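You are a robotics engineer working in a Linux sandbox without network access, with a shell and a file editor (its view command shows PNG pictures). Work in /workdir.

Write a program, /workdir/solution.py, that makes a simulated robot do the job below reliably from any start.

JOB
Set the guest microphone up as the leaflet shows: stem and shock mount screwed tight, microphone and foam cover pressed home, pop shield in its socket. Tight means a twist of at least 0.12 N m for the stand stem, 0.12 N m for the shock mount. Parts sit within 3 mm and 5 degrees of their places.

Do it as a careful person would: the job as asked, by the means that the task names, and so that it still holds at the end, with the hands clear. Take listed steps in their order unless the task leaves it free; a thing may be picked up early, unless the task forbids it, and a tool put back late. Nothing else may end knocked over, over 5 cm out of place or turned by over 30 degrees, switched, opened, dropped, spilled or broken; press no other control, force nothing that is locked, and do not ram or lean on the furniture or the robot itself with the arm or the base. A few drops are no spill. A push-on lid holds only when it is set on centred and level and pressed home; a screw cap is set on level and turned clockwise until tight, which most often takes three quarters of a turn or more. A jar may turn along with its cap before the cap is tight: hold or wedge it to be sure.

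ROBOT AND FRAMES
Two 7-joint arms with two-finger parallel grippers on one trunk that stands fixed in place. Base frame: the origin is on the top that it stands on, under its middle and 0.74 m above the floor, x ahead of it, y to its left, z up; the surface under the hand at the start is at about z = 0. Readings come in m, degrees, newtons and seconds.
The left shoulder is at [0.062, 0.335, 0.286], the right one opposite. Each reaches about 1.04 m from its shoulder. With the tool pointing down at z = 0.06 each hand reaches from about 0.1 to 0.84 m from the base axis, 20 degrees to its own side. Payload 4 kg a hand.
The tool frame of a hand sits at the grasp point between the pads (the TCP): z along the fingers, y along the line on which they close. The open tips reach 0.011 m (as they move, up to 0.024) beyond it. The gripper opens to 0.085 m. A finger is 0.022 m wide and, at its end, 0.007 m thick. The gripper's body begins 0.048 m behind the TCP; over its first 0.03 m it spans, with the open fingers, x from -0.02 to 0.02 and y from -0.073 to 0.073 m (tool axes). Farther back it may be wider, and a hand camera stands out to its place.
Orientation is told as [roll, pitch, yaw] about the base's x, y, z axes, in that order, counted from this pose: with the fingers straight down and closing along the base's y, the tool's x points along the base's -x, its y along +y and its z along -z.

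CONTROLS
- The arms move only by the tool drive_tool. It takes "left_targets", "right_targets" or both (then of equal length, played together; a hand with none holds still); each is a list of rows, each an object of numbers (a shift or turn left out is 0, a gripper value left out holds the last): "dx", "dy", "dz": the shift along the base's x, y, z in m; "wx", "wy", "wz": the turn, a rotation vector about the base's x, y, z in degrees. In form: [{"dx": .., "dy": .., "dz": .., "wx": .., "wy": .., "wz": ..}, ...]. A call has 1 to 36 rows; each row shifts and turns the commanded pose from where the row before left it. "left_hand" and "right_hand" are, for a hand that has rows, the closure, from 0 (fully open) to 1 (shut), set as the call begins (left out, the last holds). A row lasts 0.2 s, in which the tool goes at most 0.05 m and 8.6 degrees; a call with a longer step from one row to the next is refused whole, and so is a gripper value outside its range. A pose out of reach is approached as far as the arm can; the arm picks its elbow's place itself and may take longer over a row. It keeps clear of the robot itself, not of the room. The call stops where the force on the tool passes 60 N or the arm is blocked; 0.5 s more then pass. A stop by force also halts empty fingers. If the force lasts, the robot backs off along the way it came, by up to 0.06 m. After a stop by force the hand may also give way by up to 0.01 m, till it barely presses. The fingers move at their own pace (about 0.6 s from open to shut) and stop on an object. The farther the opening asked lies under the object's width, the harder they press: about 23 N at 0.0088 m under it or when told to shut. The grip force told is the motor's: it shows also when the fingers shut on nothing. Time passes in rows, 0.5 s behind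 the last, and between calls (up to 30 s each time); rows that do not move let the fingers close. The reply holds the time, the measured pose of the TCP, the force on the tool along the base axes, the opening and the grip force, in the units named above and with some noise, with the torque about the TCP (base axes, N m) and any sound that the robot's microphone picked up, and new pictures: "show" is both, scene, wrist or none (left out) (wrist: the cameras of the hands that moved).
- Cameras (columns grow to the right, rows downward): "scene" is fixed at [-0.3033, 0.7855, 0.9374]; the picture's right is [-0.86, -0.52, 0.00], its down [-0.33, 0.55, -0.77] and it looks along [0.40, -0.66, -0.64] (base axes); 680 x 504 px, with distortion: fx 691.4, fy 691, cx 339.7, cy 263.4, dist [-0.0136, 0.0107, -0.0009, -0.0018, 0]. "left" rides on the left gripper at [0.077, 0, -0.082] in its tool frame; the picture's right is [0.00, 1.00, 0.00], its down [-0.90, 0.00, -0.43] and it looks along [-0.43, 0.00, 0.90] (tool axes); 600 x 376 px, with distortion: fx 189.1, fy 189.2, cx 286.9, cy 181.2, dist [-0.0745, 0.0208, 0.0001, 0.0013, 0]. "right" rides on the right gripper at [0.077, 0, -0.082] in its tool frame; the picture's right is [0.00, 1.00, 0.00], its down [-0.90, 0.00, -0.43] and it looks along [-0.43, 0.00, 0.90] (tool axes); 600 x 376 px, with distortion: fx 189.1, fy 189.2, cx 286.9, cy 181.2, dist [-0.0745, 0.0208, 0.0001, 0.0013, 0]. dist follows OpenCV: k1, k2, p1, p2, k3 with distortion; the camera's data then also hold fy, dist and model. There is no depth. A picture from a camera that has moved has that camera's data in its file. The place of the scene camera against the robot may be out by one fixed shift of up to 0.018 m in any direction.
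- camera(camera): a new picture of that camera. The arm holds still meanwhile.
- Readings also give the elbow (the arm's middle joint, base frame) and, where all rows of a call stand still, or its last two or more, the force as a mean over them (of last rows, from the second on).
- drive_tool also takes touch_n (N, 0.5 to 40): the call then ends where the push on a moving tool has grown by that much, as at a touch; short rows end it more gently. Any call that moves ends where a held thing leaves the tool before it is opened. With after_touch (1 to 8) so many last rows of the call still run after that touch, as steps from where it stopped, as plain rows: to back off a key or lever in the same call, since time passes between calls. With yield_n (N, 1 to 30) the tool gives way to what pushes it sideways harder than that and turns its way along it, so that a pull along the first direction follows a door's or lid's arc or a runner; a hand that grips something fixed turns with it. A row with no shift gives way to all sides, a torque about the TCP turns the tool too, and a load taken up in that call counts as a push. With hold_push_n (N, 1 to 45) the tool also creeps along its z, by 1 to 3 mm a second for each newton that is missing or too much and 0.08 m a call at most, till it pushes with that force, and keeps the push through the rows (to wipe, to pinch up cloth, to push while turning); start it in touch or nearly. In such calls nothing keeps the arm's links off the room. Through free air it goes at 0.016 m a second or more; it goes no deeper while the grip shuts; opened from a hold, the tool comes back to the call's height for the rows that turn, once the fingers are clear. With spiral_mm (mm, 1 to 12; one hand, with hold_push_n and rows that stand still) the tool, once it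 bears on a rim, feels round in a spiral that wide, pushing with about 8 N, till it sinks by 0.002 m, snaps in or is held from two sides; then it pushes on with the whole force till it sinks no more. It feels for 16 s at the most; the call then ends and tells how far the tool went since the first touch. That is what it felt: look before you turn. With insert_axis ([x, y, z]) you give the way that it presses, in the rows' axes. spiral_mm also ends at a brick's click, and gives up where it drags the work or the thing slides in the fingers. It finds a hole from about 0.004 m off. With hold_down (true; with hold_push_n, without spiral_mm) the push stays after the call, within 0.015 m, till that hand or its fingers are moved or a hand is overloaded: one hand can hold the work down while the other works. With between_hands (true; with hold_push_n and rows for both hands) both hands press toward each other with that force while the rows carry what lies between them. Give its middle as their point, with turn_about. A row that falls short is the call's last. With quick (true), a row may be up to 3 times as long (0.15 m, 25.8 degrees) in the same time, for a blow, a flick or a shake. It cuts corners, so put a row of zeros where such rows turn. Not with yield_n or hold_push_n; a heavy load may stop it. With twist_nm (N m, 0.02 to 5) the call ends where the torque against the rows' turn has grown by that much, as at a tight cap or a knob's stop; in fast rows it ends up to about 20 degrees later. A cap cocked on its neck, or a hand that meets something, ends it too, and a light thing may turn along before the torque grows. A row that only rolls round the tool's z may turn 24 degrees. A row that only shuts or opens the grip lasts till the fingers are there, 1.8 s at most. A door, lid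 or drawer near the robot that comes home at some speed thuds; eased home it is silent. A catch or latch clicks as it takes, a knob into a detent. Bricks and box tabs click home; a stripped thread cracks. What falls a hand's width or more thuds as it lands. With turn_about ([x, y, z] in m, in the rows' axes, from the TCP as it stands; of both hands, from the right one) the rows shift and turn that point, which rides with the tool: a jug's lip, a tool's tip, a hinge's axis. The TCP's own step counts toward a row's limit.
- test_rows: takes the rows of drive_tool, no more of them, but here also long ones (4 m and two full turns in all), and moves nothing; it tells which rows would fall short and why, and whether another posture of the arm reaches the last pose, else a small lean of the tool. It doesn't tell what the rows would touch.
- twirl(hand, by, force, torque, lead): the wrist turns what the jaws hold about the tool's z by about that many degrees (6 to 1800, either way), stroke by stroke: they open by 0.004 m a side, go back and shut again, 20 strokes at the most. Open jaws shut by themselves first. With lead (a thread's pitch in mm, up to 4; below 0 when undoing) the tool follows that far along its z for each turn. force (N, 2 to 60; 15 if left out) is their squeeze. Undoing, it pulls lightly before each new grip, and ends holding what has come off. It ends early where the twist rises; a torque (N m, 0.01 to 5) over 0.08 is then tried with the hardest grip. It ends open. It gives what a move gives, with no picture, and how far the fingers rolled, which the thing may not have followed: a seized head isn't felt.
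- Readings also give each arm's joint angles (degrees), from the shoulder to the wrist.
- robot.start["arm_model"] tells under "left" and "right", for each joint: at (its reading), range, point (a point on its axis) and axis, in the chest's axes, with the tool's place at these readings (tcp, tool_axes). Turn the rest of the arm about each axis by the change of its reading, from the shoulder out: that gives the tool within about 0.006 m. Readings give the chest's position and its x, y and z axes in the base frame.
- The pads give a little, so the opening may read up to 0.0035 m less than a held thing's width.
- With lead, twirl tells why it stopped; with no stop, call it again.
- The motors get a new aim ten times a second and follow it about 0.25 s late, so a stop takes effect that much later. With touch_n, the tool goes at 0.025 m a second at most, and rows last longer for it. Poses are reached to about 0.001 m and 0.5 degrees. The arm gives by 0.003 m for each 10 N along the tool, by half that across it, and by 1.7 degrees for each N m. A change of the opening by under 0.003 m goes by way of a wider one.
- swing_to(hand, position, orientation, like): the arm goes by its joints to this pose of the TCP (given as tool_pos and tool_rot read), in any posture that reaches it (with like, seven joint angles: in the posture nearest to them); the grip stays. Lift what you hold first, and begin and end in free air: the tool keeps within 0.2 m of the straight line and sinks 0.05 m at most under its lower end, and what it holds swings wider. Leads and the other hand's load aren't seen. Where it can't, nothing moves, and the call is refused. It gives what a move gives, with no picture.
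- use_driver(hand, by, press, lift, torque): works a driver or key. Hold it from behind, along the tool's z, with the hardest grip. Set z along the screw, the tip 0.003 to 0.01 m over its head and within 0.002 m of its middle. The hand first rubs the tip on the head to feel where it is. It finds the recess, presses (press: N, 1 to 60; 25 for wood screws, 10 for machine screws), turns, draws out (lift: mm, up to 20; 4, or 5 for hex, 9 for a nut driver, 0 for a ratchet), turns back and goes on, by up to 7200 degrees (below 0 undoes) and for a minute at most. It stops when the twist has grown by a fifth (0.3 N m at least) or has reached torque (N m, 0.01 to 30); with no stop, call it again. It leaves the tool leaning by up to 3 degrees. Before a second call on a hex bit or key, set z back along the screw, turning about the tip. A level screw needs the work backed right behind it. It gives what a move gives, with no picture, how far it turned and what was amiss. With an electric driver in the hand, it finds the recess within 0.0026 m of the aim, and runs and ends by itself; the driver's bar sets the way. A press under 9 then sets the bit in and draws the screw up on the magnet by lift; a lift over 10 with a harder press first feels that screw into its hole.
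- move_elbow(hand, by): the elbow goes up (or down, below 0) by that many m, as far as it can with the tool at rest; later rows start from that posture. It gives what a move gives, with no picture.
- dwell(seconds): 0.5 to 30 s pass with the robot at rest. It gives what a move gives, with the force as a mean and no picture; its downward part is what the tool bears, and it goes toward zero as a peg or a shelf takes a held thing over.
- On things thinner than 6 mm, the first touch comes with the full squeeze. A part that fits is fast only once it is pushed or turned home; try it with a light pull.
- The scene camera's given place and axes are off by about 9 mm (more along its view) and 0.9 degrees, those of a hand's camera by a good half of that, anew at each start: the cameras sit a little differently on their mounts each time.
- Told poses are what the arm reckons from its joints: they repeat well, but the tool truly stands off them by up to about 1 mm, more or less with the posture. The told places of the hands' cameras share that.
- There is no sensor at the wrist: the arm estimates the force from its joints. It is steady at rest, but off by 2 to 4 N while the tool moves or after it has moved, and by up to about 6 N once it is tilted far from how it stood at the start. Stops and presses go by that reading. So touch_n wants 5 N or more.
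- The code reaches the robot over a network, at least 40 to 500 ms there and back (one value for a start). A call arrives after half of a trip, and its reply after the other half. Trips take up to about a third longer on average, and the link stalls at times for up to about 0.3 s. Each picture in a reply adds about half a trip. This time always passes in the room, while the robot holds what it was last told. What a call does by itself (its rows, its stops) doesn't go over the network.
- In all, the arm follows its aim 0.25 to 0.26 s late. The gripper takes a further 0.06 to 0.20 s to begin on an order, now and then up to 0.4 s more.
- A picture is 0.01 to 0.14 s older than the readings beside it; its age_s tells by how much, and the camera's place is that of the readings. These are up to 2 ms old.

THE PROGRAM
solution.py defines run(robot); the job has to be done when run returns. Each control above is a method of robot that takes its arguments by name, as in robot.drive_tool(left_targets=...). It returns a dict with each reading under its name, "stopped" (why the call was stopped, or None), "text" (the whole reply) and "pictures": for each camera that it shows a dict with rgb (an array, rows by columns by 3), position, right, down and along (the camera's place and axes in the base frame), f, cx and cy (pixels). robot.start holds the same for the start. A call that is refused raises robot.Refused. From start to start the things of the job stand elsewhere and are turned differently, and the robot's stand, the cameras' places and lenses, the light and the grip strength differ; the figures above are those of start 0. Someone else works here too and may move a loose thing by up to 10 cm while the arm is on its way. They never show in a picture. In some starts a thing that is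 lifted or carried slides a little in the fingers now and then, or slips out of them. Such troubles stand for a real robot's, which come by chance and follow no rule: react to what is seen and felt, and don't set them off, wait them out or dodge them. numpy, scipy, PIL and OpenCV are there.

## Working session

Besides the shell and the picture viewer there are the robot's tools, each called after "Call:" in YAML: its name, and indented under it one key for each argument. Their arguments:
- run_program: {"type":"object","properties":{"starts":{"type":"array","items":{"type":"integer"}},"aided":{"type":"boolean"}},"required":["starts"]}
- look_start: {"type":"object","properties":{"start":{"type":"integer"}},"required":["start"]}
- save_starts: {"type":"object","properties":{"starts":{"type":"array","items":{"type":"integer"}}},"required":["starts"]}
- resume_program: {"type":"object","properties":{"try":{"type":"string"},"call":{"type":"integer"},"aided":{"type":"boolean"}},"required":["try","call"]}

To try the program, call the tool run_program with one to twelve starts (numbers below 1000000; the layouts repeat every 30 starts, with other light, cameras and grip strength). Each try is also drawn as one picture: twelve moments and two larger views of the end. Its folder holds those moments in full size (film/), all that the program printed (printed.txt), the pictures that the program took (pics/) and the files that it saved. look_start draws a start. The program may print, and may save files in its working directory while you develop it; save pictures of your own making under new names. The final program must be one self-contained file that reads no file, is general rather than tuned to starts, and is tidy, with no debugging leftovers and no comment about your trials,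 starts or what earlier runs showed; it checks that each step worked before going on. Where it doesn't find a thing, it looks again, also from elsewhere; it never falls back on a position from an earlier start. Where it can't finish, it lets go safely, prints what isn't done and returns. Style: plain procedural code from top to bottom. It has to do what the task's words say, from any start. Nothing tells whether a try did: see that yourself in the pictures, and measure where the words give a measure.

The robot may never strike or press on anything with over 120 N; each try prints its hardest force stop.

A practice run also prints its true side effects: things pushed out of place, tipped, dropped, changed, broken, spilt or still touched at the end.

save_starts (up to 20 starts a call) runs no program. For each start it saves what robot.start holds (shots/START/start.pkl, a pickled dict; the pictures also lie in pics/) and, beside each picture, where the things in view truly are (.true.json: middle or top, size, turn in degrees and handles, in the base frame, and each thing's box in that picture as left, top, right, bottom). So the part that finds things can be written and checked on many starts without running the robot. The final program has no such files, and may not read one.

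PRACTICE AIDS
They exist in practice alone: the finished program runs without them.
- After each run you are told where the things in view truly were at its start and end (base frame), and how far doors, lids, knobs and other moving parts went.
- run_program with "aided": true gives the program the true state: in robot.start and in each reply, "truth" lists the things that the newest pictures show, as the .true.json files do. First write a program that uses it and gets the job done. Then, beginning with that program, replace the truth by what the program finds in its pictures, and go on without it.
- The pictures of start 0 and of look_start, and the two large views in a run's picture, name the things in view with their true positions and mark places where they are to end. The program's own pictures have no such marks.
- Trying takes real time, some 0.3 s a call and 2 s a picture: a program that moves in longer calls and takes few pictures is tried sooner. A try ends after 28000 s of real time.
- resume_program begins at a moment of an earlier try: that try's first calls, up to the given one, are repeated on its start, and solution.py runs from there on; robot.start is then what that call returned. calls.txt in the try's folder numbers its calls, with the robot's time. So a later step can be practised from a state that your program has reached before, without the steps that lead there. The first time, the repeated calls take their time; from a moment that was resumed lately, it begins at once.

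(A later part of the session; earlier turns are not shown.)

```bash
cd /workdir; cat src/70_fitting.py
```

```text
# ---------------------------------------------------------------- fitting a part to the stand

TIGHT = 0.2
PITCH, THREAD = 0.0015, 1440
HOVER = 0.025
MOST_SETBACKS = 14


def rooms_at_seat(job, grasp, turns):
    """The hand's room, the parts on the stand aside, with its own part on the seat; for some turns about the vertical."""
    seat = seat_of(job, grasp.name)
    obstacles = obstacle_balls(job, grasp.hand, leave_out=[grasp.name] + job.on_stand)
    return {turn: room_to_work(grasp, pose_for(grasp, seat, turn), obstacles) for turn in turns}


def awkwardness(job, grasp, turn):
    """How far a turn at the seat is from the hand as it stands, and from the middle of the wrist's range."""
    pose = pose_for(grasp, seat_of(job, grasp.name), turn)
    return (0.1 * abs(posture(grasp.hand, pose).joints[6]) + 0.05 * abs(wrap(pose[3] - job.aim[grasp.hand][3]))
            + 30 * strain(grasp.hand, pose) + 10 * whim(job))


def fitting_turns(job, grasp, margin=0.0, either_way=True):
    """Turns about the vertical with which the hand can bring its part to the seat, the best first."""
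    covered = length_of(grasp.name) - (tip_reach(grasp.width) * UP - grasp.base) @ grasp.axes[:, 2]
    if upright_slant(grasp) > 55 or grasp.width != PARTS[grasp.name].width or covered < 0.011:
        return []
    seat, slim = seat_of(job, grasp.name), grasp.name == "shield"
    rooms = rooms_at_seat(job, grasp, (0, 180)[:1 + either_way] if slim else range(0, 360, 10))
    below = screens_for(job, [name for name in PARTS if name not in job.on_stand])
    turns = [turn for turn in rooms if rooms[turn] > margin + 0.008 * (not slim)
             and room_to_work(grasp, pose_for(grasp, seat, turn), below) > 0]
    return turns if slim else sorted(turns, key=lambda turn: awkwardness(job, grasp, turn) - 1000 * min(rooms[turn], 0.04))


def can_fit(job, grasp, margin=0.0, either_way=True):
    return bool(fitting_turns(job, grasp, margin, either_way))


def strokes(job, grasp):
    """Turns at the seat from which the hand can go on clockwise, each with how far; the best first."""
    rooms = rooms_at_seat(job, grasp, range(0, 360, 10))
    sweeps = {turn: next((sweep for sweep in range(0, 170, 10) if rooms[(turn - sweep) % 360] < 0.016), 170) - 10 for turn in rooms}
    turns = sorted((turn for turn in sweeps if sweeps[turn] >= 40), key=lambda turn: awkwardness(job, grasp, turn) - sweeps[turn])
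    return [(turn, sweeps[turn]) for turn in turns]


def over_seat(job, grasp, turn, height, seat=None):
    """The hand's pose with the lower end of its part at a height over the seat."""
    seat = seat or seat_of(job, grasp.name)
    return raised(pose_for(grasp, seat, turn), height - seat.base[2])


def sighting_poses(job, grasp):
    """Poses beside the seat from which the camera looks down on it past the held part."""
    body, obstacles = body_of(job, grasp.hand), obstacle_balls(job, grasp.hand)
    for turn in fitting_turns(job, grasp)[::1 if grasp.name == "shield" else 3]:
        hover = over_seat(job, grasp, turn, PARTS[grasp.name].rim + 0.03)
        for aside in (0.075, 0.055, 0.035, 0.0):
            pose = hover - [*(aside * tool_axes(hover)[:, 0] * [1, 1, 0]), 0, 0, 0]
            if aside == 0 or room_at(grasp.hand, pose, body, obstacles) > 0.018:
                yield pose
                break


def nearest_turn(job, grasp):
    """The fitting turn that takes the least turning of the hand as it stands."""
    turns = fitting_turns(job, grasp)
    if not turns:
        raise Setback(f"the {grasp.name} cannot be fitted as it is held")
    seat = seat_of(job, grasp.name)
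    return min(turns, key=lambda turn: abs(wrap(pose_for(grasp, seat, turn)[3] - job.aim[grasp.hand][3])))


def line_up(job):
    """Brings the held part just over its seat; measures both, and gives the seat and the hand's turn."""
    grasp, hand, name = job.held, job.held.hand, job.held.name
    felt, socket_known = False, name != "shield"
    for _ in range(6):
        expected = seat_of(job, name)
        foot, first = find_stand(job, hand, sighting_poses(job, grasp))
        if not (socket_known or foot.slot_shows):
            find_socket(job, hand)
            socket_known = True
            continue
        if gap(seat_of(job, name).base, expected.base) > 0.01:
            continue
        fit_held(job, first, felt)
        turn = nearest_turn(job, grasp)
        travel(job, hand, over_seat(job, grasp, turn, PARTS[name].rim + HOVER))
        second = take_view(job, hand)
        if not stand_in(job, second) or gap(job.things["foot"].base, foot.base) > 0.003:
            continue
        set_stand(job, foot if name == "shield" else refine(job, [first, second], "foot", foot, reaches=(2, 1.5)))
        seat = seat_of(job, name)
        if name in ("mic", "foam"):
            below = job.on_stand[-1]
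            top = refine(job, [second, first], below, job.things[below], reaches=(3, 1.5))
            if top.quality > SURE[below] and gap(top.base, seat.base) < 0.003:
                seat.base[:2] = top.base[:2]
        error = feel_depth(job, seat, turn)
        felt = error is not None
        if felt and abs(error) < 0.0035:
            fit_held(job, first, felt)
            return seat, turn
        move(job, hand, raised(job.aim[hand], HOVER), 0.01)
    raise Setback(f"the {name} could not be lined up")


def touch_down(job, depth, push=6):
    """Lowers the hand gently by up to a depth; tells whether its part came to bear on something."""
    pose = job.aim[job.held.hand]
    return bool(drive(job, job.held.hand, straight(pose, raised(pose, -depth), 0.0012), touch_n=push)["stopped"])


def feel_depth(job, seat, turn):
    """Sets the held part lightly on the rim, beside the way in, to learn how deep it sits in the fingers.

    Gives by how much that was misjudged, or None if the rim was not met.
    """
    grasp, hand, part = job.held, job.held.hand, PARTS[job.held.name]
    above = over_seat(job, grasp, turn, part.rim + HOVER, seat)
    above[:3] += 0.0065 * (seat.axes[:, 0] if grasp.name == "shield" else tool_axes(above)[:, 1])
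    move(job, hand, above)
    if not touch_down(job, HOVER + 0.01):
        move(job, hand, above, 0.01)
        return None
    error = part.rim - held_thing(job).base[2]
    grasp.base = grasp.base + error * grasp.axes[:, 2]
    move(job, hand, raised(job.aim[hand], 0.004), 0.005)
    return error


def feel_in(job, seat, turn):
    """Lowers the held part lightly where the way in is likeliest, given the tries that met the rim, until it goes in."""
    grasp, hand, part = job.held, job.held.hand, PARTS[job.held.name]
    centre = over_seat(job, grasp, turn, part.rim + 0.003, seat)
    spots = floor_grid((-0.0068, 0.007), (-0.0068, 0.007), 0.0004).reshape(-1, 3)
    belief = (4 + ((spots @ spin(2, centre[3]) / [0.0017, 0.0013, 1]) ** 2).sum(axis=1)) ** -3
    catches = np.exp(-(cdist(spots, spots) / 0.0013) ** 4)
    for _ in range(20):
        settle(job, hand, centre + [*spots[(catches @ belief).argmax()], 0, 0, 0])
        touch_down(job, part.rim - part.bite + 0.0065)
        landing = held_thing(job).base
        if landing[2] < part.bite and grasp.name in SCREWED:
            fit_held(job, take_view(job, hand))
        if held_thing(job).base[2] < part.bite:
            job.on_stand.append(grasp.name)
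            return
        if not part.bite < landing[2] < part.rim + 0.0025:
            raise Setback(f"the {grasp.name} has moved in the fingers")
        belief *= 1 - 0.9 * catches[cdist([(landing - seat.base) * [1, 1, 0]], spots).argmin()]
        move(job, hand, raised(job.aim[hand], centre[2] - job.aim[hand][2]), 0.005)
    raise Setback(f"the {grasp.name} did not go in")


def press_home(job):
    """Pushes the held part down until it snaps in or stands firm, and lets go. Tells whether it snapped."""
    grasp, hand, part = job.held, job.held.hand, PARTS[job.held.name]
    deepest = job.aim[hand][2] - held_thing(job).base[2] + part.seat - (0.006 if grasp.name == "shield" else 0.014)
    job.heard = ""
    for push in (7, 11) if grasp.name == "shield" else (12, 18, 26):
        touch_down(job, job.aim[hand][2] - deepest, push)
        if held_thing(job).base[2] < part.seat + 0.002 and (grasp.name == "shield" or "snap" in job.heard):
            break
    let_go(job, seat_of(job, grasp.name))
    return "snap" in job.heard


def hover_over(job, name):
    """Brings a hand just over a part on the stand; gives its grasp, turn and stroke, and the part's height."""
    def approach(hand):
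        grasp = top_grasp(hand, name)
        ways = strokes(job, grasp) if name in SCREWED else [(turn, 0) for turn in fitting_turns(job, grasp)]
        if not ways:
            raise Setback(f"the {name} is out of reach")
        if hand != job.busy:
            find_stand(job, hand, viewpoints(job, hand, "foot"))
        set_fingers(job, hand, grasp.width + PLAY)
        travel(job, hand, backed_off(over_seat(job, grasp, ways[0][0], PARTS[name].rim), clearing(grasp)))
        return grasp, *ways[0]

    for _ in range(3):
        expected = job.things["foot"]
        grasp, turn, sweep = first_that_works(approach, sorted(SIDE, key=lambda hand: hand != job.busy))
        height = seen_height(job, grasp.hand, name)
        if gap(job.things["foot"].base, expected.base) < 0.005:
            return grasp, turn, sweep, height
    raise Setback("the stand keeps moving")


def screw_tight(job, name):
    """Turns the part that sits on its stud clockwise, in strokes that keep clear of everything, until it is tight.

    A part that gets tight before the thread's end has gone on askew, and is turned back.
    """
    grasp, turn, sweep, _ = hover_over(job, name)
    stops = 0
    try:
        for _ in range(2200 // sweep + 2):
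            stops = stops + 1 if stroke(job, grasp, turn, sweep) else 0
            if stops >= 2 and job.turned > 0.85 * THREAD:
                return
            if stops >= 3:
                for _ in range(int(job.turned / sweep) + 2):
                    stroke(job, grasp, turn - sweep, -sweep)
                raise Setback(f"the {name} went on askew")
        raise Setback(f"the {name} does not get tight")
    finally:
        draw_back(job, grasp)


def stroke(job, grasp, turn, by):
    """Takes a new grip at a turn and turns the part on its stud by so much; tells whether that met the torque."""
    hand = grasp.hand
    start = over_seat(job, grasp, turn, PARTS[grasp.name].seat + max(THREAD - job.turned, 0) / 360 * PITCH)
    if opening_of(job, hand) < grasp.width + 0.005:
        set_fingers(job, hand, grasp.width + PLAY)
    roll_back(job, hand, start[3])
    move(job, hand, start, 0.015)
    reply = command(job, "twirl", hand=hand, by=by, force=20, torque=TIGHT if by > 0 else 2 * TIGHT,
                    lead=float(np.copysign(1000 * PITCH, by)))
    job.turned = max(job.turned + np.copysign(reply["fingers rolled"], by), 0)
    return "torque asked for" in (reply["stopped"] or "")


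def roll_back(job, hand, yaw):
    """Turns the upright hand about its own axis to a yaw."""
    turn = wrap(yaw - job.aim[hand][3])
    follow(job, hand, list(np.linspace(job.aim[hand], job.aim[hand] + [0, 0, 0, turn, 0, 0], int(abs(turn) / 14) + 2)))


def grip_again(job, name):
    """Takes hold again of a part that is on the stand but not yet home."""
    grasp, turn, _, height = hover_over(job, name)
    settle(job, grasp.hand, over_seat(job, grasp, turn, height))
    set_fingers(job, grasp.hand, 0)
    job.held = grasp
    del job.things[name]


def seen_height(job, hand, name):
    """The height of the lower end of a part on the stand, as the hand sees it; a part that is gone is loose again."""
    view = take_view(job, hand)
    if not stand_in(job, view):
        raise Setback("the stand is not where it was")
    seat, part = seat_of(job, name), PARTS[name]
    freedom = (0.0005, 0.0005, 0.004, 0, 0, 0) if name != "shield" else (0.001, 0.001, 0.004, 1, 1, 2)
    fits = [fit_outline([view], name, SimpleNamespace(base=seat.base + rise * UP, axes=seat.axes), freedom, np.zeros((0, 4)))
            for rise in np.arange(0, part.rim - part.seat + 0.002, 0.005)]
    fit = max(fits, key=lambda fit: fit.match[0] - 2 * abs(fit.base[2] - seat.base[2]))
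    if quality_of(view, view.clear, name, fit) < 0.27:
        job.on_stand.remove(name)
        job.things[name] = thing_at(seat.base * [1, 1, 0])
        raise Setback(f"the {name} is not on the stand")
    return fit.base[2]


def install(job, name):
    """One go at a step of the leaflet, from wherever the last go left it."""
    if name not in job.on_stand:
        job.turned = 0
        fetch(job, name)
        feel_in(job, *line_up(job))
        if name in SCREWED:
            let_go(job, seat_of(job, name))
    elif name not in SCREWED:
        grip_again(job, name)
    if name in SCREWED:
        screw_tight(job, name)
    else:
        tolerance = 0.006 if press_home(job) else 0.003
        if seen_height(job, job.busy, name) > PARTS[name].seat + tolerance:
            raise Setback(f"the {name} is not home")


def regain_footing(job, slipped):
    """After a setback: notes where a part that has left the fingers is to be sought, and gets the hand clear."""
    grasp = job.held
    if grasp and grasp.name in job.on_stand:
        let_go(job, seat_of(job, grasp.name))
    elif slipped:
        job.things[grasp.name] = thing_at(middle_of(grasp.name, held_thing(job)) * [1, 1, 0])
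        job.held = None
        set_fingers(job, grasp.hand, grasp.width + PLAY)
    if grasp and room_at(grasp.hand, job.aim[grasp.hand], body_of(job, grasp.hand), obstacle_balls(job, grasp.hand)) < 0.015:
        move(job, grasp.hand, raised(job.aim[grasp.hand], 0.02), 0.01)


def lower_and_release(job):
    """Lets the held part down where it is, until it rests on something, and opens the hand."""
    grasp, pose = job.held, job.aim[job.held.hand]
    drive(job, grasp.hand, straight(pose, raised(pose, -lowest(body_of(job, grasp.hand), pose)), 0.004), touch_n=5)
    let_go(job, held_thing(job))


def clear_away(job):
    """Sets down what is still held and takes the hand up, away from the work."""
    for release in (set_down, lower_and_release):
        try:
            if job.held:
                release(job)
        except Slip:
            job.held = None
        except Setback:
            continue
    with contextlib.suppress(Setback, Slip):
        if job.busy:
            travel(job, job.busy, park_poses(job.busy)[0])


def new_job(robot):
    """All that the program knows about the robot and the table."""
    job = SimpleNamespace(robot=robot, now=robot.start, heard="", busy=None, waiting=None, parked=set(), held=None,
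                          berths={hand: [] for hand in SIDE}, corrections={}, table_shades={},
                          table=None, wood=None, leaflet=None, boards=np.zeros((0, 4)), wall=np.zeros((0, 4)),
                          things={}, shield_front=heading(0), on_stand=[], turned=0,
                          setbacks=0, failed_grips=[], random=np.random.default_rng(0))
    job.aim = {hand: where(job, hand) for hand in SIDE}
    return job


def run(robot):
    job = new_job(robot)
    to_do = list(PARTS)[1:]
    try:
        unfold(job)
        take_stock(job)
        while to_do:
            try:
                install(job, to_do[0])
                to_do = to_do[1:]
                job.setbacks, job.failed_grips, job.berths = 0, [], {hand: [] for hand in SIDE}
            except (Setback, Slip) as setback:
                job.setbacks += 1
                with contextlib.suppress(Setback, Slip):
                    regain_footing(job, isinstance(setback, Slip))
                if job.setbacks == MOST_SETBACKS:
                    raise
    except (Setback, Slip) as setback:
        print(f"Not done: {', '.join(to_do)} ({setback}).")
    clear_away(job)
```

```bash
cd /workdir; cat dev/trace.py; cat dev/drop.py; cat dev/sum.sh dev/seg.sh; ls runs | tail -15
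```

```text
# ---- dev trace
_take=take_view
def _plain(t): return dict(base=np.array(t.base),axes=np.array(t.axes))
def take_view(job,hand):
    v=_take(job,hand); d=dict(vars(v)); d['lens']=dict(vars(v.lens)); d['rgb']=cv2.imencode('.png',v.rgb)[1]; d['call']=job.robot.n
    d['truth']=json.loads(json.dumps(TRUTH)); d['held']=dict(vars(job.held)) if job.held else None
    d={k:x for k,x in d.items() if k in ('hand','rgb','lens','tool','told_place','told_axes','robot','call','truth','held')}; d['opening']=opening_of(job,hand)
    d['things']={n:_plain(t) for n,t in job.things.items()}; d['on_stand']=list(job.on_stand); d['corrections']=dict(job.corrections); d['shades']=dict(job.table_shades)
    d['leaflet']=_plain(job.leaflet) if job.leaflet else None; d['tag']=STACK[-1] if STACK else ''
    with open('views.pkl','ab') as f: pickle.dump(d,f)
    return v
STACK=[]
def _true(n):
    t=TRUTH.get(FULL[n]); return f" TRUE {t['centre']} y{t['yaw']} t{t['tilt']} z{t['foot_top_z'][0]}".replace(', ',',') if t else ''
def _show(n,t):
    if t is None: return 'None'
    m=middle_of(n,t)+(0.0025*t.axes[:,0] if n=='foot' else 0); tilt=np.degrees(np.arccos(np.clip(t.axes[2,2],-1,1)))
    return f"mid{np.round(m,4).tolist()} z{t.base[2]:.4f} y{bearing(t.axes[:,0] if tilt<30 else t.axes[:,2]):.1f} t{tilt:.1f} q{getattr(t,'quality',-1):.2f}".replace(', ',',')+_true(n)
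def _held(job):
    h=job.held
    return f"held {h.name} base{np.round(h.base,4).tolist()} axis{np.round(h.axes[:,2],3).tolist()} ".replace(', ',',')+_show(h.name,held_thing(job)) if h else 'empty'
def _wrap(fn,after=None,enter=True):
    f=globals()[fn]
    def g(*a,**k):
        names=[x for x in a if isinstance(x,str)]
        if enter: log('>'*(len(STACK)+1),fn,*names)
        STACK.append(fn); t0=_time.process_time()
        try: r=f(*a,**k)
        except (Setback,Slip) as e:
            if not getattr(e,'told',0): log('!! SETBACK in',fn,*names,':',e); e.told=1
            raise
        finally: STACK.pop()
        if after: log('  =',fn,*names,after(r,*a),f'cpu{_time.process_time()-t0:.1f}')
        return r
    globals()[fn]=g
def _stock(r,job):
    pickle.dump({k:v for k,v in vars(job).items() if k not in('robot','now')},open('stock.pkl','wb'))
    return ''.join('\n      '+n+' '+_show(n,t) for n,t in job.things.items())
_wrap('take_stock',_stock); _wrap('calibrate',lambda r,job,hand,g:np.round(job.corrections[hand],4).tolist())
_wrap('fit_camera',lambda r,*a:(np.round(r[0],4).tolist(),round(r[1],2)),False)
_wrap('recognise',lambda r,job,v,n,near:_show(n,r),False)
_wrap('stand_in',lambda r,job,v:f"{r} "+_show('foot',job.things['foot']),False)
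_wrap('fit_held',lambda r,job,*a:_held(job),False); _wrap('feel_depth',lambda r,job,*a:f"{r if r is None else round(r,4)} "+_held(job),False)
_wrap('guess_place',lambda r,job,v,n,*a:_show(n,job.things.get(n)),False)
_wrap('seen_height',lambda r,job,h,n:f"{r:.4f} seat {PARTS[n].seat}"+_true(n),False)
_wrap('take',lambda r,job,*a:_held(job)); _wrap('line_up',lambda r,job:_show(job.held.name,r[0])+f' turn {r[1]}')
for _n in 'shove reset_posture find_socket survey locate hand_over install fetch set_down feel_in press_home screw_tight hover_over grip_again regain_footing clear_away'.split(): _wrap(_n)
_wrap('travel',None,False); _wrap('find_stand',None,False)
# ---- dev: lets each part fall once on its first carry
MOST_SETBACKS=9
DROPPED=set(); _follow=follow; RNG=[]
def follow(job,hand,poses):
    h=job.held
    if h and h.hand==hand and h.name not in DROPPED and STACK[-1]=='travel' and len(poses)>5:
        if not RNG: RNG.append(np.random.default_rng(int(1e4*sum(map(abs,job.robot.start['left_tool_pos'])))+int(1e5*abs(job.things['foot'].base[0]))))
        DROPPED.add(h.name); k=int(RNG[0].uniform(0.15,0.75)*len(poses))+1
        _follow(job,hand,poses[:k+1]); log('!! TEST DROP',h.name,np.round(held_thing(job).base,3))
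        drive(job,hand,poses[k:k+4],**{hand+'_hand':closure_for(h.width+0.014)}); hold(job,hand,2); set_fingers(job,hand,0)
        log('!! TEST DROP did not fall'); poses=[job.aim[hand]]+poses[k+4:]
    return _follow(job,hand,poses)
#!/bin/bash
for d in $(ls -d /workdir/runs/$1_* | sort -V); do echo -n "${d##*start}: "; grep -E '^!!|^> install|^>+ (set_down|hand_over|survey)|Traceback' $d/log.txt | sed -E 's/!! SETBACK in /!/; s/^> install //; s/^>+ //; s/ : /:/; s/the (left|right) arm did not get through: stopped in row [0-9]+ \([a-z]+ hand\)//; s/ out of the fingers//; s/\bthe //g' | cut -c1-60 | awk '$0!=p{if(p!="")printf "%s%s; ",p,(n>1?" x" n:""); n=0} {p=$0;n++} END{print p}' | cut -c1-${W:-420}; done
#!/bin/bash
# seg.sh run pattern before after [nth]
f=/workdir/runs/$1/log.txt; n=$(grep -nE "$2" $f | sed -n "${5:-1}p" | cut -d: -f1); a=$((n-$3)); [ $a -lt 1 ] && a=1
sed -n "$a,$((n+$4))p" $f | sed -E 's/rows: //; s/,show: [a-z]+//; s/ M\[[^]]*\]//; s/ j\[[^]]*\]//; s/stopped in row [0-9]+ \([a-z]+ hand\): //; s/the force on the tool changed.*measured one/TOUCH/; s/\{.(left|right) hand out of reach.*/SHORT/; s/-?\b0\.0([],])/0\1/g; s/\b0\.([0-9])/.\1/g; s/ cpu[0-9.]+//; s/ q-1.00//' | cut -c1-${W:-200}
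026_start41
027_start36
028_start36
029_start31
029_start32
029_start33
029_start35
029_start36
029_start39
029_start41
029_start42
029_start43
029_start44
029_start45
029_start46
```

```bash
cd /workdir; W=1200 dev/sum.sh 029 | cut -c1-1400
```

```text
31: survey; stem; !travel right:stem slipped; stem; set_down x2; mount; !! TEST DROP mount [0.213, -0.057, 0.092]; !travel right:mount slipped; mount; set_down x2; mic; !! TEST DROP mic [0.205, -0.3, 0.125]; !travel left:mic slipped; mic; survey; set_down x2; foam; !! TEST DROP foam [0.327, -0.391, 0.286]; !travel right:foam slipped; foam; shield; !travel right:shield slipped; shield; !travel left:no free way for left hand; !take shield:fingers did not get hold of shield; shield; !take shield:fingers did not get hold of shield; shield; hand_over; !hand_over:fingers met something on way to shield; shield; hand_over; !hand_over:fingers met something on way to shield; shield; hand_over; !hand_over:fingers did not get hold of shield; shield; hand_over; !hand_over:fingers did not get hold of shield; shield; set_down; hand_over; !feel_in:shield did not go in; shield; !seen_height left shield:shield is not on stand
32: survey; stem; !! TEST DROP stem [0.255, -0.087, 0.063]; !travel left:stem slipped; stem; mount; !! TEST DROP mount [0.334, -0.033, 0.137]; !travel left:mount slipped; mount; survey; set_down; mic; !! TEST DROP mic [0.338, -0.529, 0.233]; !travel right:mic slipped; mic; set_down; foam; !! TEST DROP foam [0.394, -0.013, 0.287]; !travel right:foam slipped; foam; shield; !! TEST DROP shield [0.246, -0.271, 0.086]; !travel right:shield slipped; shield; hand_over
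33: survey; stem; !! TEST DROP stem [0.229, 0.019, 0.09]; !travel right:stem slipped; stem; set_down x2; mount; !! TEST DROP mount [0.251, -0.009, 0.137]; !travel right:mount slipped; mount; survey; set_down; !travel left:no free way for left hand x5; mount; set_down; !travel left:no free way for left hand x5; mount; set_down; !travel left:no free way for left hand; !travel left:mount slipped; mount; survey; !locate mount:mount was not found; mount; survey; !locate mount:mount was not found; mount; survey; !locate mount:mount was not found; mount; survey; !locate mount:mount was not found; mount; survey; !locate mount:mount was not found
35: survey; stem; set_down; !! TEST DROP stem [0.224, 0.147, 0.313]; !travel right:stem slipped; stem; set_down x2; mount; !take mount:mount is no longer where it was; mount; set_down; !! TEST DROP mount [0.152, 0.482, 0.088]; !travel left:mount slipped; mount; set_down; !take mount:mount slipped; mount; set_down x2; mic; !! TEST DROP mic [0.324, -0.082, 0.187]; !travel left:mic slipped; mic; set_down; foam; !! TEST DROP foam [0.195, 0.079, 0.286]; !travel left:foam slipped; foam; survey; !take foam:fingers did not get hold of foam; foam; !take foam:fingers did not get hold of foam; foam; !shove foam:no way to do it within reach; foam; !take foam:right arm did not get through: out of reach; !regain_footing:right arm did not get through: out of reach; foam; set_down x3; !travel right:foam slipped; foam; shield; !! TEST DROP shield [0.388, -0.083, 0.084]; !travel right:shield slipped; shield; hand_over
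36: survey; stem; !! TEST DROP stem [0.255, 0.048, 0.126]; !travel right:stem slipped; stem; set_down; !take stem:stem slipped; stem; set_down; mount; !! TEST DROP mount [0.28, -0.045, 0.174]; !travel right:mount slipped; mount; set_down; !travel right:no free way for right hand x4; set_down x2; !take mount:mount slipped; mount; set_down x2; mic; set_down; !! TEST DROP mic [0.5, -0.16, 0.091]; !travel right:mic slipped; mic; foam; !take foam:foam slipped; foam; !! TEST DROP foam [0.248, -0.041, 0.204]; !travel right:foam slipped; foam; shield; !! TEST DROP shield [0.357, -0.117, 0.084]; !travel right:shield slipped; shield; survey; hand_over; !feel_in:shield did not go in; shield; !seen_height right shield:shield is not on stand; shield; survey x2; hand_over; !feel_in:shield has moved in fingers; shield; !feel_in:shield did not go in; shield; !feel_in:shield did not go in; shield; !feel_in:shield did not go in; shield; set_down; !set_down:no way to do it within reach; shield; !feel_in:shield did not go in; set_down; !set_down:no way to do it within reach
39: survey; stem; !! TEST DROP stem [0.263, 0.426, 0.097]; !travel left:stem slipped; stem; mount; set_down; !! TEST DROP mount [0.164, 0.457, 0.087]; !travel left:mount slipped; mount; mic; !! TEST DROP mic [0.147, 0.001, 0.1]; !travel right:mic slipped; mic; foam; !! TEST DROP foam [0.07, 0.109, 0.287]; !travel right:foam slipped; foam; set_down x2; shield; !! TEST DROP shield [0.069, 0.037, 0.265]; !travel left:shield slipped; shield; survey; !locate shield:shield was not found; shield; survey; !locate shield:shield was not found; shield; survey; !locate shield:shield was not found; shield; survey; !locate shield:shield was not found; shield; survey; !locate shield:shield was not found; shield; survey; !locate shield:shield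 was not found; shield; survey; !locate shield:shield was not found; shield; survey; !locate shield:shield was not found
41: survey; stem; !! TEST DROP stem [0.151, 0.023, 0.098]; !travel right:stem slipped; stem; mount; !! TEST DROP mount [0.269, 0.187, 0.138]; !travel right:mount slipped; mount; set_down x3; mic; set_down; !! TEST DROP mic [0.343, -0.121, 0.114]; !travel left:mic slipped; mic; set_down; foam; !! TEST DROP foam [0.204, 0.076, 0.287]; !travel left:foam slipped; foam; set_down; !take foam:foam slipped; foam; set_down x2; !take foam:foam slipped; foam; shield; !! TEST DROP shield [0.246, -0.024, 0.085]; !travel right:shield slipped; shield; survey; !take shield:no way to do it within reach; shield; hand_over; !find_stand right:shield slipped; shield; hand_over
42: survey; stem; !! TEST DROP stem [0.167, 0.127, 0.091]; !travel right:stem slipped; stem; survey; !take stem:no way to do it within reach; stem; !take stem:no way to do it within reach; stem; !shove stem:no way to do it within reach; stem; !take stem:no way to do it within reach; stem; !take stem:no way to do it within reach; stem; !take stem:no way to do it within reach; stem; !shove stem:no way to do it within reach; stem; !take stem:no way to do it within reach
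43: survey; stem; !! TEST DROP stem [0.186, -0.041, 0.091]; !travel left:stem slipped; stem; set_down x2; mount; !! TEST DROP mount [0.241, -0.108, 0.113]; !travel left:mount slipped; mount; !take mount:mount is no longer where it was; mount; set_down; mic; !! TEST DROP mic [0.374, -0.318, 0.151]; !travel left:mic slipped; mic; foam; !! TEST DROP foam [0.244, -0.266, 0.287]; !travel right:foam slipped; foam; survey; !locate foam:foam was not found; foam; survey; !locate foam:foam was not found; foam; survey; !locate foam:foam was not found; foam; survey; !locate foam:foam was not found; foam; survey; !locate foam:foam was not found; foam; survey; !locate foam:foam was not found; foam; survey; !locate foam:foam was not found; foam; survey; !locate foam:foam was not found
44: survey; stem; !! TEST DROP stem [0.254, -0.039, 0.091]; !travel right:stem slipped; stem; mount; !! TEST DROP mount [0.244, -0.002, 0.095]; !travel right:mount slipped; mount; set_down x2; mic; !! TEST DROP mic [0.219, -0.111, 0.129]; !travel left:mic slipped; mic; foam; !! TEST DROP foam [0.314, -0.173, 0.287]; !travel left:foam slipped; foam; survey; shield; !! TEST DROP shield [0.263, -0.158, 0.234]; !travel right:shield slipped; shield; hand_over; !travel left:shield slipped; shield; hand_over
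45: survey; stem; !! TEST DROP stem [0.283, 0.3, 0.09]; !travel left:stem slipped; stem; set_down; mount; !! TEST DROP mount [0.39, 0.503, 0.138]; !travel left:mount slipped; mount; mic; !! TEST DROP mic [0.156, -0.012, 0.103]; !travel left:mic slipped; mic; foam; !! TEST DROP foam [0.188, 0.184, 0.219]; !travel right:foam slipped; foam; set_down x2; shield; !! TEST DROP shield [0.198, 0.197, 0.235]; !travel left:shield slipped; shield; survey; hand_over
46: survey; stem; !! TEST DROP stem [0.265, 0.032, 0.092]; !travel right:stem slipped; stem; mount; !! TEST DROP mount [0.239, -0.138, 0.116]; !travel left:mount slipped; mount; survey; set_down x2; mic; !! TEST DROP mic [0.291, -0.397, 0.187]; !travel right:mic slipped; mic; foam; !! TEST DROP foam [0.098, -0.156, 0.188]; !travel left:foam slipped; foam; set_down x2; shield; !travel right:shield slipped; shield; survey; !locate shield:shield was not found; shield; survey; !locate shield:shield was not found; shield; survey; !locate shield:shield was not found; shield; survey; !locate shield:shield was not found; shield; survey; !locate shield:shield was not found; shield; survey; !locate shield:shield was not found; shield; survey; !locate shield:shield was not found; shield; survey; !locate shield:shield was not found
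```

```bash
cd /workdir; f=runs/029_start36/log.txt; n=$(grep -n 'TEST DROP shield' $f | cut -d: -f1); tail -n +$n $f | grep -E '^!!|^>|  = (fit_held|feel_depth|line_up|take |recognise shield|seen_height)' | sed -E 's/ cpu[0-9.]+//; s/ q-1.00//; s/\b0\.([0-9])/.\1/g' | cut -c1-230 | head -75
```

```text
!! TEST DROP shield [.357, -.117, .084]
!! SETBACK in travel right : the shield slipped out of the fingers
> regain_footing
> install shield
>> fetch shield
>>> take shield
>>>> locate shield
  = recognise shield None
  = recognise shield None
  = recognise shield None
>>>>> survey
  = recognise shield mid[.5031,-.1476,.0069] z0.0089 y-15.0 t91.0 q0.72 TRUE [.503,-.147,.008] y-178.0 t91 z-.004
  = take shield held shield base[-.0459,.0,.0166] axis[1.0,-.0,.0] mid[.5033,-.148,.0518] z0.0541 y-15.4 t91.1 TRUE [.503,-.148,.052] y168.0 t91 z0.041
>>> hand_over
  = fit_held held shield base[-.0449,.0,.0243] axis[1.0,-.0,.0] mid[.2197,-.0695,.1927] z0.1354 y-90.3 t60.1 TRUE [.22,-.065,.198] y-84.0 t62 z0.135
>> line_up
  = fit_held held shield base[-.041,-.0,.2068] axis[.189,.0,-.982] mid[.4103,.0299,.1808] z0.0661 y-9.5 t4.4 TRUE [.411,.036,.181] y-9.0 t0 z0.066
  = feel_depth .0003 held shield base[-.041,-.0,.2065] axis[.189,.0,-.982] mid[.4069,-.0374,.1548] z0.0398 y-9.4 t0.4 TRUE [.408,-.031,.155] y-9.0 t4 z0.037
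  = fit_held held shield base[-.0406,-.0,.2065] axis[.188,.0,-.982] mid[.4069,-.0375,.1548] z0.0398 y-9.4 t0.5 TRUE [.408,-.031,.155] y-9.0 t4 z0.037
  = line_up mid[.4008,-.037,.127] z0.0120 y-9.6 t0.0 TRUE [.408,-.031,.155] y-9.0 t4 z0.037 turn 0
>> feel_in
!! SETBACK in feel_in : the shield did not go in
> regain_footing
> install shield
>> fetch shield
>> line_up
  = fit_held held shield base[-.0406,.0002,.2075] axis[.186,.0,-.983] mid[.4126,.0352,.1802] z0.0652 y-9.8 t0.1 TRUE [.414,.041,.181] y-10.0 t4 z0.063
  = feel_depth .001 held shield base[-.0405,.0002,.2065] axis[.186,.0,-.983] mid[.4064,-.0383,.1551] z0.0401 y-9.8 t0.1 TRUE [.408,-.032,.155] y-10.0 t4 z0.037
  = fit_held held shield base[-.0403,.0002,.2066] axis[.186,.0,-.983] mid[.4064,-.0385,.155] z0.0400 y-9.8 t0.1 TRUE [.408,-.032,.155] y-10.0 t4 z0.037
  = line_up mid[.4007,-.037,.127] z0.0120 y-9.6 t0.0 TRUE [.408,-.032,.155] y-10.0 t4 z0.037 turn 0
>> feel_in
>> press_home
!! SETBACK in seen_height right shield : the shield is not on the stand
> regain_footing
> install shield
>> fetch shield
>>> shove shield
>>>> locate shield
  = recognise shield mid[.3409,-.1166,.0083] z0.0083 y-106.4 t90.0 q0.54 TRUE [.347,-.116,.016] y-102.0 t96 z-.004
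  = recognise shield None
  = recognise shield None
  = recognise shield mid[.2913,-.1178,.0083] z0.0083 y-67.1 t90.0 q0.64 TRUE [.347,-.116,.016] y-102.0 t96 z-.004
  = recognise shield mid[.2495,-.1644,.0088] z0.0104 y-18.1 t90.8 q0.61 TRUE [.347,-.116,.016] y-102.0 t96 z-.004
  = recognise shield mid[.3121,-.1125,.0152] z0.0257 y-82.5 t95.3 q0.58 TRUE [.347,-.116,.016] y-102.0 t96 z-.004
  = recognise shield mid[.3541,-.2554,.0083] z0.0083 y115.7 t90.0 q0.51 TRUE [.347,-.116,.016] y-102.0 t96 z-.004
>>>>> survey
  = recognise shield None
  = recognise shield None
  = recognise shield mid[.3916,-.1599,.0083] z0.0083 y-159.1 t90.0 q0.74 TRUE [.347,-.116,.016] y-102.0 t96 z-.004
  = recognise shield None
  = recognise shield None
  = recognise shield None
  = recognise shield None
  = recognise shield None
  = recognise shield mid[.2515,-.157,.0083] z0.0083 y-23.1 t90.0 q0.72 TRUE [.347,-.116,.016] y-102.0 t96 z-.004
  = recognise shield mid[.3486,-.1172,.0158] z0.0274 y-110.8 t95.8 q0.84 TRUE [.347,-.116,.016] y-102.0 t96 z-.004
  = recognise shield mid[.3543,-.1209,.0153] z0.0277 y-116.3 t96.2 q0.58 TRUE [.347,-.116,.016] y-102.0 t96 z-.004
>>> take shield
>>>> locate shield
  = recognise shield mid[.2729,-.1864,.009] z0.0110 y-15.2 t91.0 q0.83 TRUE [.361,-.132,.015] y-93.0 t95 z-.004
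  = recognise shield mid[.3655,-.1329,.0083] z0.0083 y-105.0 t90.0 q0.72 TRUE [.361,-.132,.015] y-93.0 t95 z-.004
  = recognise shield mid[.4197,-.2184,.0068] z0.0055 y170.6 t89.4 q0.67 TRUE [.361,-.132,.015] y-93.0 t95 z-.004
  = recognise shield mid[.3686,-.1357,.0145] z0.0244 y-108.7 t94.9 q0.64 TRUE [.361,-.132,.015] y-93.0 t95 z-.004
  = recognise shield None
  = recognise shield mid[.36,-.132,.0083] z0.0083 y-101.1 t90.0 q0.77 TRUE [.361,-.132,.015] y-93.0 t95 z-.004
  = recognise shield mid[.3923,-.266,.0083] z0.0083 y128.8 t90.0 q0.50 TRUE [.361,-.132,.015] y-93.0 t95 z-.004
>>>>> survey
  = recognise shield mid[.4208,-.2145,.0072] z0.0063 y173.7 t89.6 q0.64 TRUE [.361,-.132,.015] y-93.0 t95 z-.004
  = recognise shield mid[.3677,-.1355,.0145] z0.0244 y-107.9 t94.9 q0.63 TRUE [.361,-.132,.015] y-93.0 t95 z-.004
  = recognise shield mid[.4203,-.2109,.0079] z0.0078 y176.8 t90.0 q0.62 TRUE [.361,-.132,.015] y-93.0 t95 z-.004
  = recognise shield None
  = recognise shield mid[.3183,-.1361,.0083] z0.0083 y-69.2 t90.0 q0.55 TRUE [.361,-.132,.015] y-93.0 t95 z-.004
  = recognise shield None
  = recognise shield mid[.362,-.1343,.0083] z0.0083 y-102.7 t90.0 q0.72 TRUE [.361,-.132,.015] y-93.0 t95 z-.004
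  = recognise shield mid[.3611,-.1342,.0125] z0.0205 y-102.4 t93.9 q0.66 TRUE [.361,-.132,.015] y-93.0 t95 z-.004
```

```bash
cd /workdir/dev; cat r1.py; cat h4.py; cat h2.py | head -50
```

```text
# r1.py RUN name call... : replay recognise on recorded views
from data import *
G={}; src(G); g=NS(**G); np.set_printoptions(precision=4,suppress=True,linewidth=200)
def rebuild(run,v):
    S=pickle.load(open(f'/workdir/runs/{run}/stock.pkl','rb'))
    job=NS(**S); job.corrections=v.corrections; job.table_shades=v.shades; job.ruled_out={}; G['develop'](job,v); G['where']=lambda job,hand:v.tool
    job.held=NS(**v.held) if v.held else None; job.on_stand=list(v.on_stand); job.things={n:NS(**t) for n,t in v.things.items()}; return job
def desc(n,t): return f"mid{g.middle_of(n,t)} z{t.base[2]:.4f} ax{t.axes[:,2].round(2)} q{getattr(t,'quality',-1):.2f}"
if __name__=='__main__':
  run,name=sys.argv[1:3]; ims=[]
  for v in load(run):
    if v.call not in map(int,sys.argv[3:]): continue
    job=rebuild(run,v); near=g.middle_of(name,job.things[name]); print(v.call,'near',near,'true',v.truth[FULL[name]]['centre'],v.truth[FULL[name]]['tilt'])
    found=G['guesses'](job,[v],name,near); im=cv2.resize(v.rgb,None,fx=2,fy=2,interpolation=cv2.INTER_CUBIC)
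    best=None
    for t,s in found:
        print('  guess',desc(name,t),round(s,2))
        for va in G['end_for_end'](name,t):
            f=G['refine'](job,[v],name,va); print('     ',desc(name,f),np.round(f.match,2))
            if best is None or f.quality>best.quality: best=f
    if best:
        for q in G['pixels_of'](v,best,G['outline'](v,name,best)[0]): cv2.circle(im,(int((q[0]+.5)*2),int((q[1]+.5)*2)),1,(0,255,0),-1)
    c=(g.project(v,np.array(v.truth[FULL[name]]['centre']))*2).astype(int); c=np.clip(c,220,[980,532])
    ims.append(im[c[1]-220:c[1]+220,c[0]-220:c[0]+220])
  mont(ims,3,'/workdir/pics/a.png')
from data import *
import time,os
G={}; src(G); g=NS(**G); np.set_printoptions(precision=1,suppress=True,linewidth=200)
if os.path.exists('new.py') and not os.environ.get('OLD'): exec(open('new.py').read(),G)
A=pickle.load(open('held.pkl','rb')); rng=np.random.default_rng(0)
for name in sys.argv[1:]:
    E={k:[] for k in('none','slid','touch','swung')}; t0=time.time(); cnt={}; Q=[]
    for v in A:
        if v.name!=name or v.tag==os.environ.get("SKIP"): continue
        cnt[v.run]=cnt.get(v.run,0)+1
        if cnt[v.run]>4: continue
        v.rgb=cv2.imdecode(v.rgb,1); job=fresh(); job.corrections=v.corrections; job.table_shades=v.shades; G['develop'](job,v); G['where']=lambda job,hand:v.tool
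        ref=v.first['base'] if np.abs(v.first['base']-v.true.base).max()<0.0025 else v.true.base*[1,0,1]
        for kind in E:
            d=np.array([rng.normal(0,0.002),0,rng.uniform(-0.026,0.008)]) if kind=='slid' else np.array([rng.normal(0,0.002),0,rng.normal(0,0.0004)]) if kind=='touch' else np.zeros(3)
            T=g.spin(1,rng.uniform(-12,12)*(4 if name=='mount' else 1) if kind=='swung' else 0)
            job.held=NS(**{**v.first,'base':T@(ref+d),'axes':T@v.first['axes']})
            G['fit_held'](job,v,felt=kind=='touch'); ok=True
            e=(job.held.base-ref)*1000; tilt=np.degrees(np.arcsin(np.linalg.norm(np.cross(job.held.axes[:,2],v.first['axes'][:,2]))))
            E[kind].append([*e,tilt,ok])
            if os.environ.get('V')==kind and (not ok or np.abs(e).max()>3 or tilt>3): print('  ',v.run,v.call,f'sl{g.slant_of(v.tool):.0f}',d*1000,e,round(tilt,1),ok)
    for k,e in E.items():
        e=np.array(e); print(name,k,len(e),'mean',e[:,:3].mean(0),'p50',np.percentile(np.abs(e[:,:4]),50,axis=0),'p90',np.percentile(np.abs(e[:,:4]),90,axis=0),'max',np.abs(e[:,:4]).max(0),'fail',int((e[:,4]==0).sum()),f'{(time.time()-t0)/len(e)/4:.1f}s')
# collect in-hand views with the true in-hand pose
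from data import *
G={}; src(G); g=NS(**G); out=[]
for d in sorted(glob.glob('/workdir/runs/02[4-9]_*')+glob.glob('/workdir/runs/03*')):
    d=d.split('/')[-1]
    try: V=load(d)
    except FileNotFoundError: continue
    first=None
    for v in V:
        if not v.held or v.hand!=v.held['hand']: first=None; continue
        if first and v.tag=='find_stand' and sum(o.run==d and o.name==v.held['name'] for o in out)>3: continue
        if v.tag not in ('find_stand','set_down'): continue
        n=v.held['name']; t=v.truth[FULL[n]]; R=g.tool_axes(v.tool)
        if first is None: first=dict(v.held)
        ax=R@first['axes']; est=np.degrees(np.arccos(np.clip(ax[2,2],-1,1)))
        if abs(est-t['tilt'])>2.5 or g.gap(t['centre'],v.tool)>0.1: continue
        v.true=NS(base=(np.array(t['centre'])-v.tool[:3])@R-first['axes'][:,2]*g.length_of(n)/2,axes=first['axes']); v.first=first; v.run=d; v.name=n
        v.rgb=cv2.imencode('.png',v.rgb)[1]; del v.truth; out.append(v)
pickle.dump(out,open('held.pkl','wb'))
from collections import Counter; print(Counter(v.name for v in out))
```

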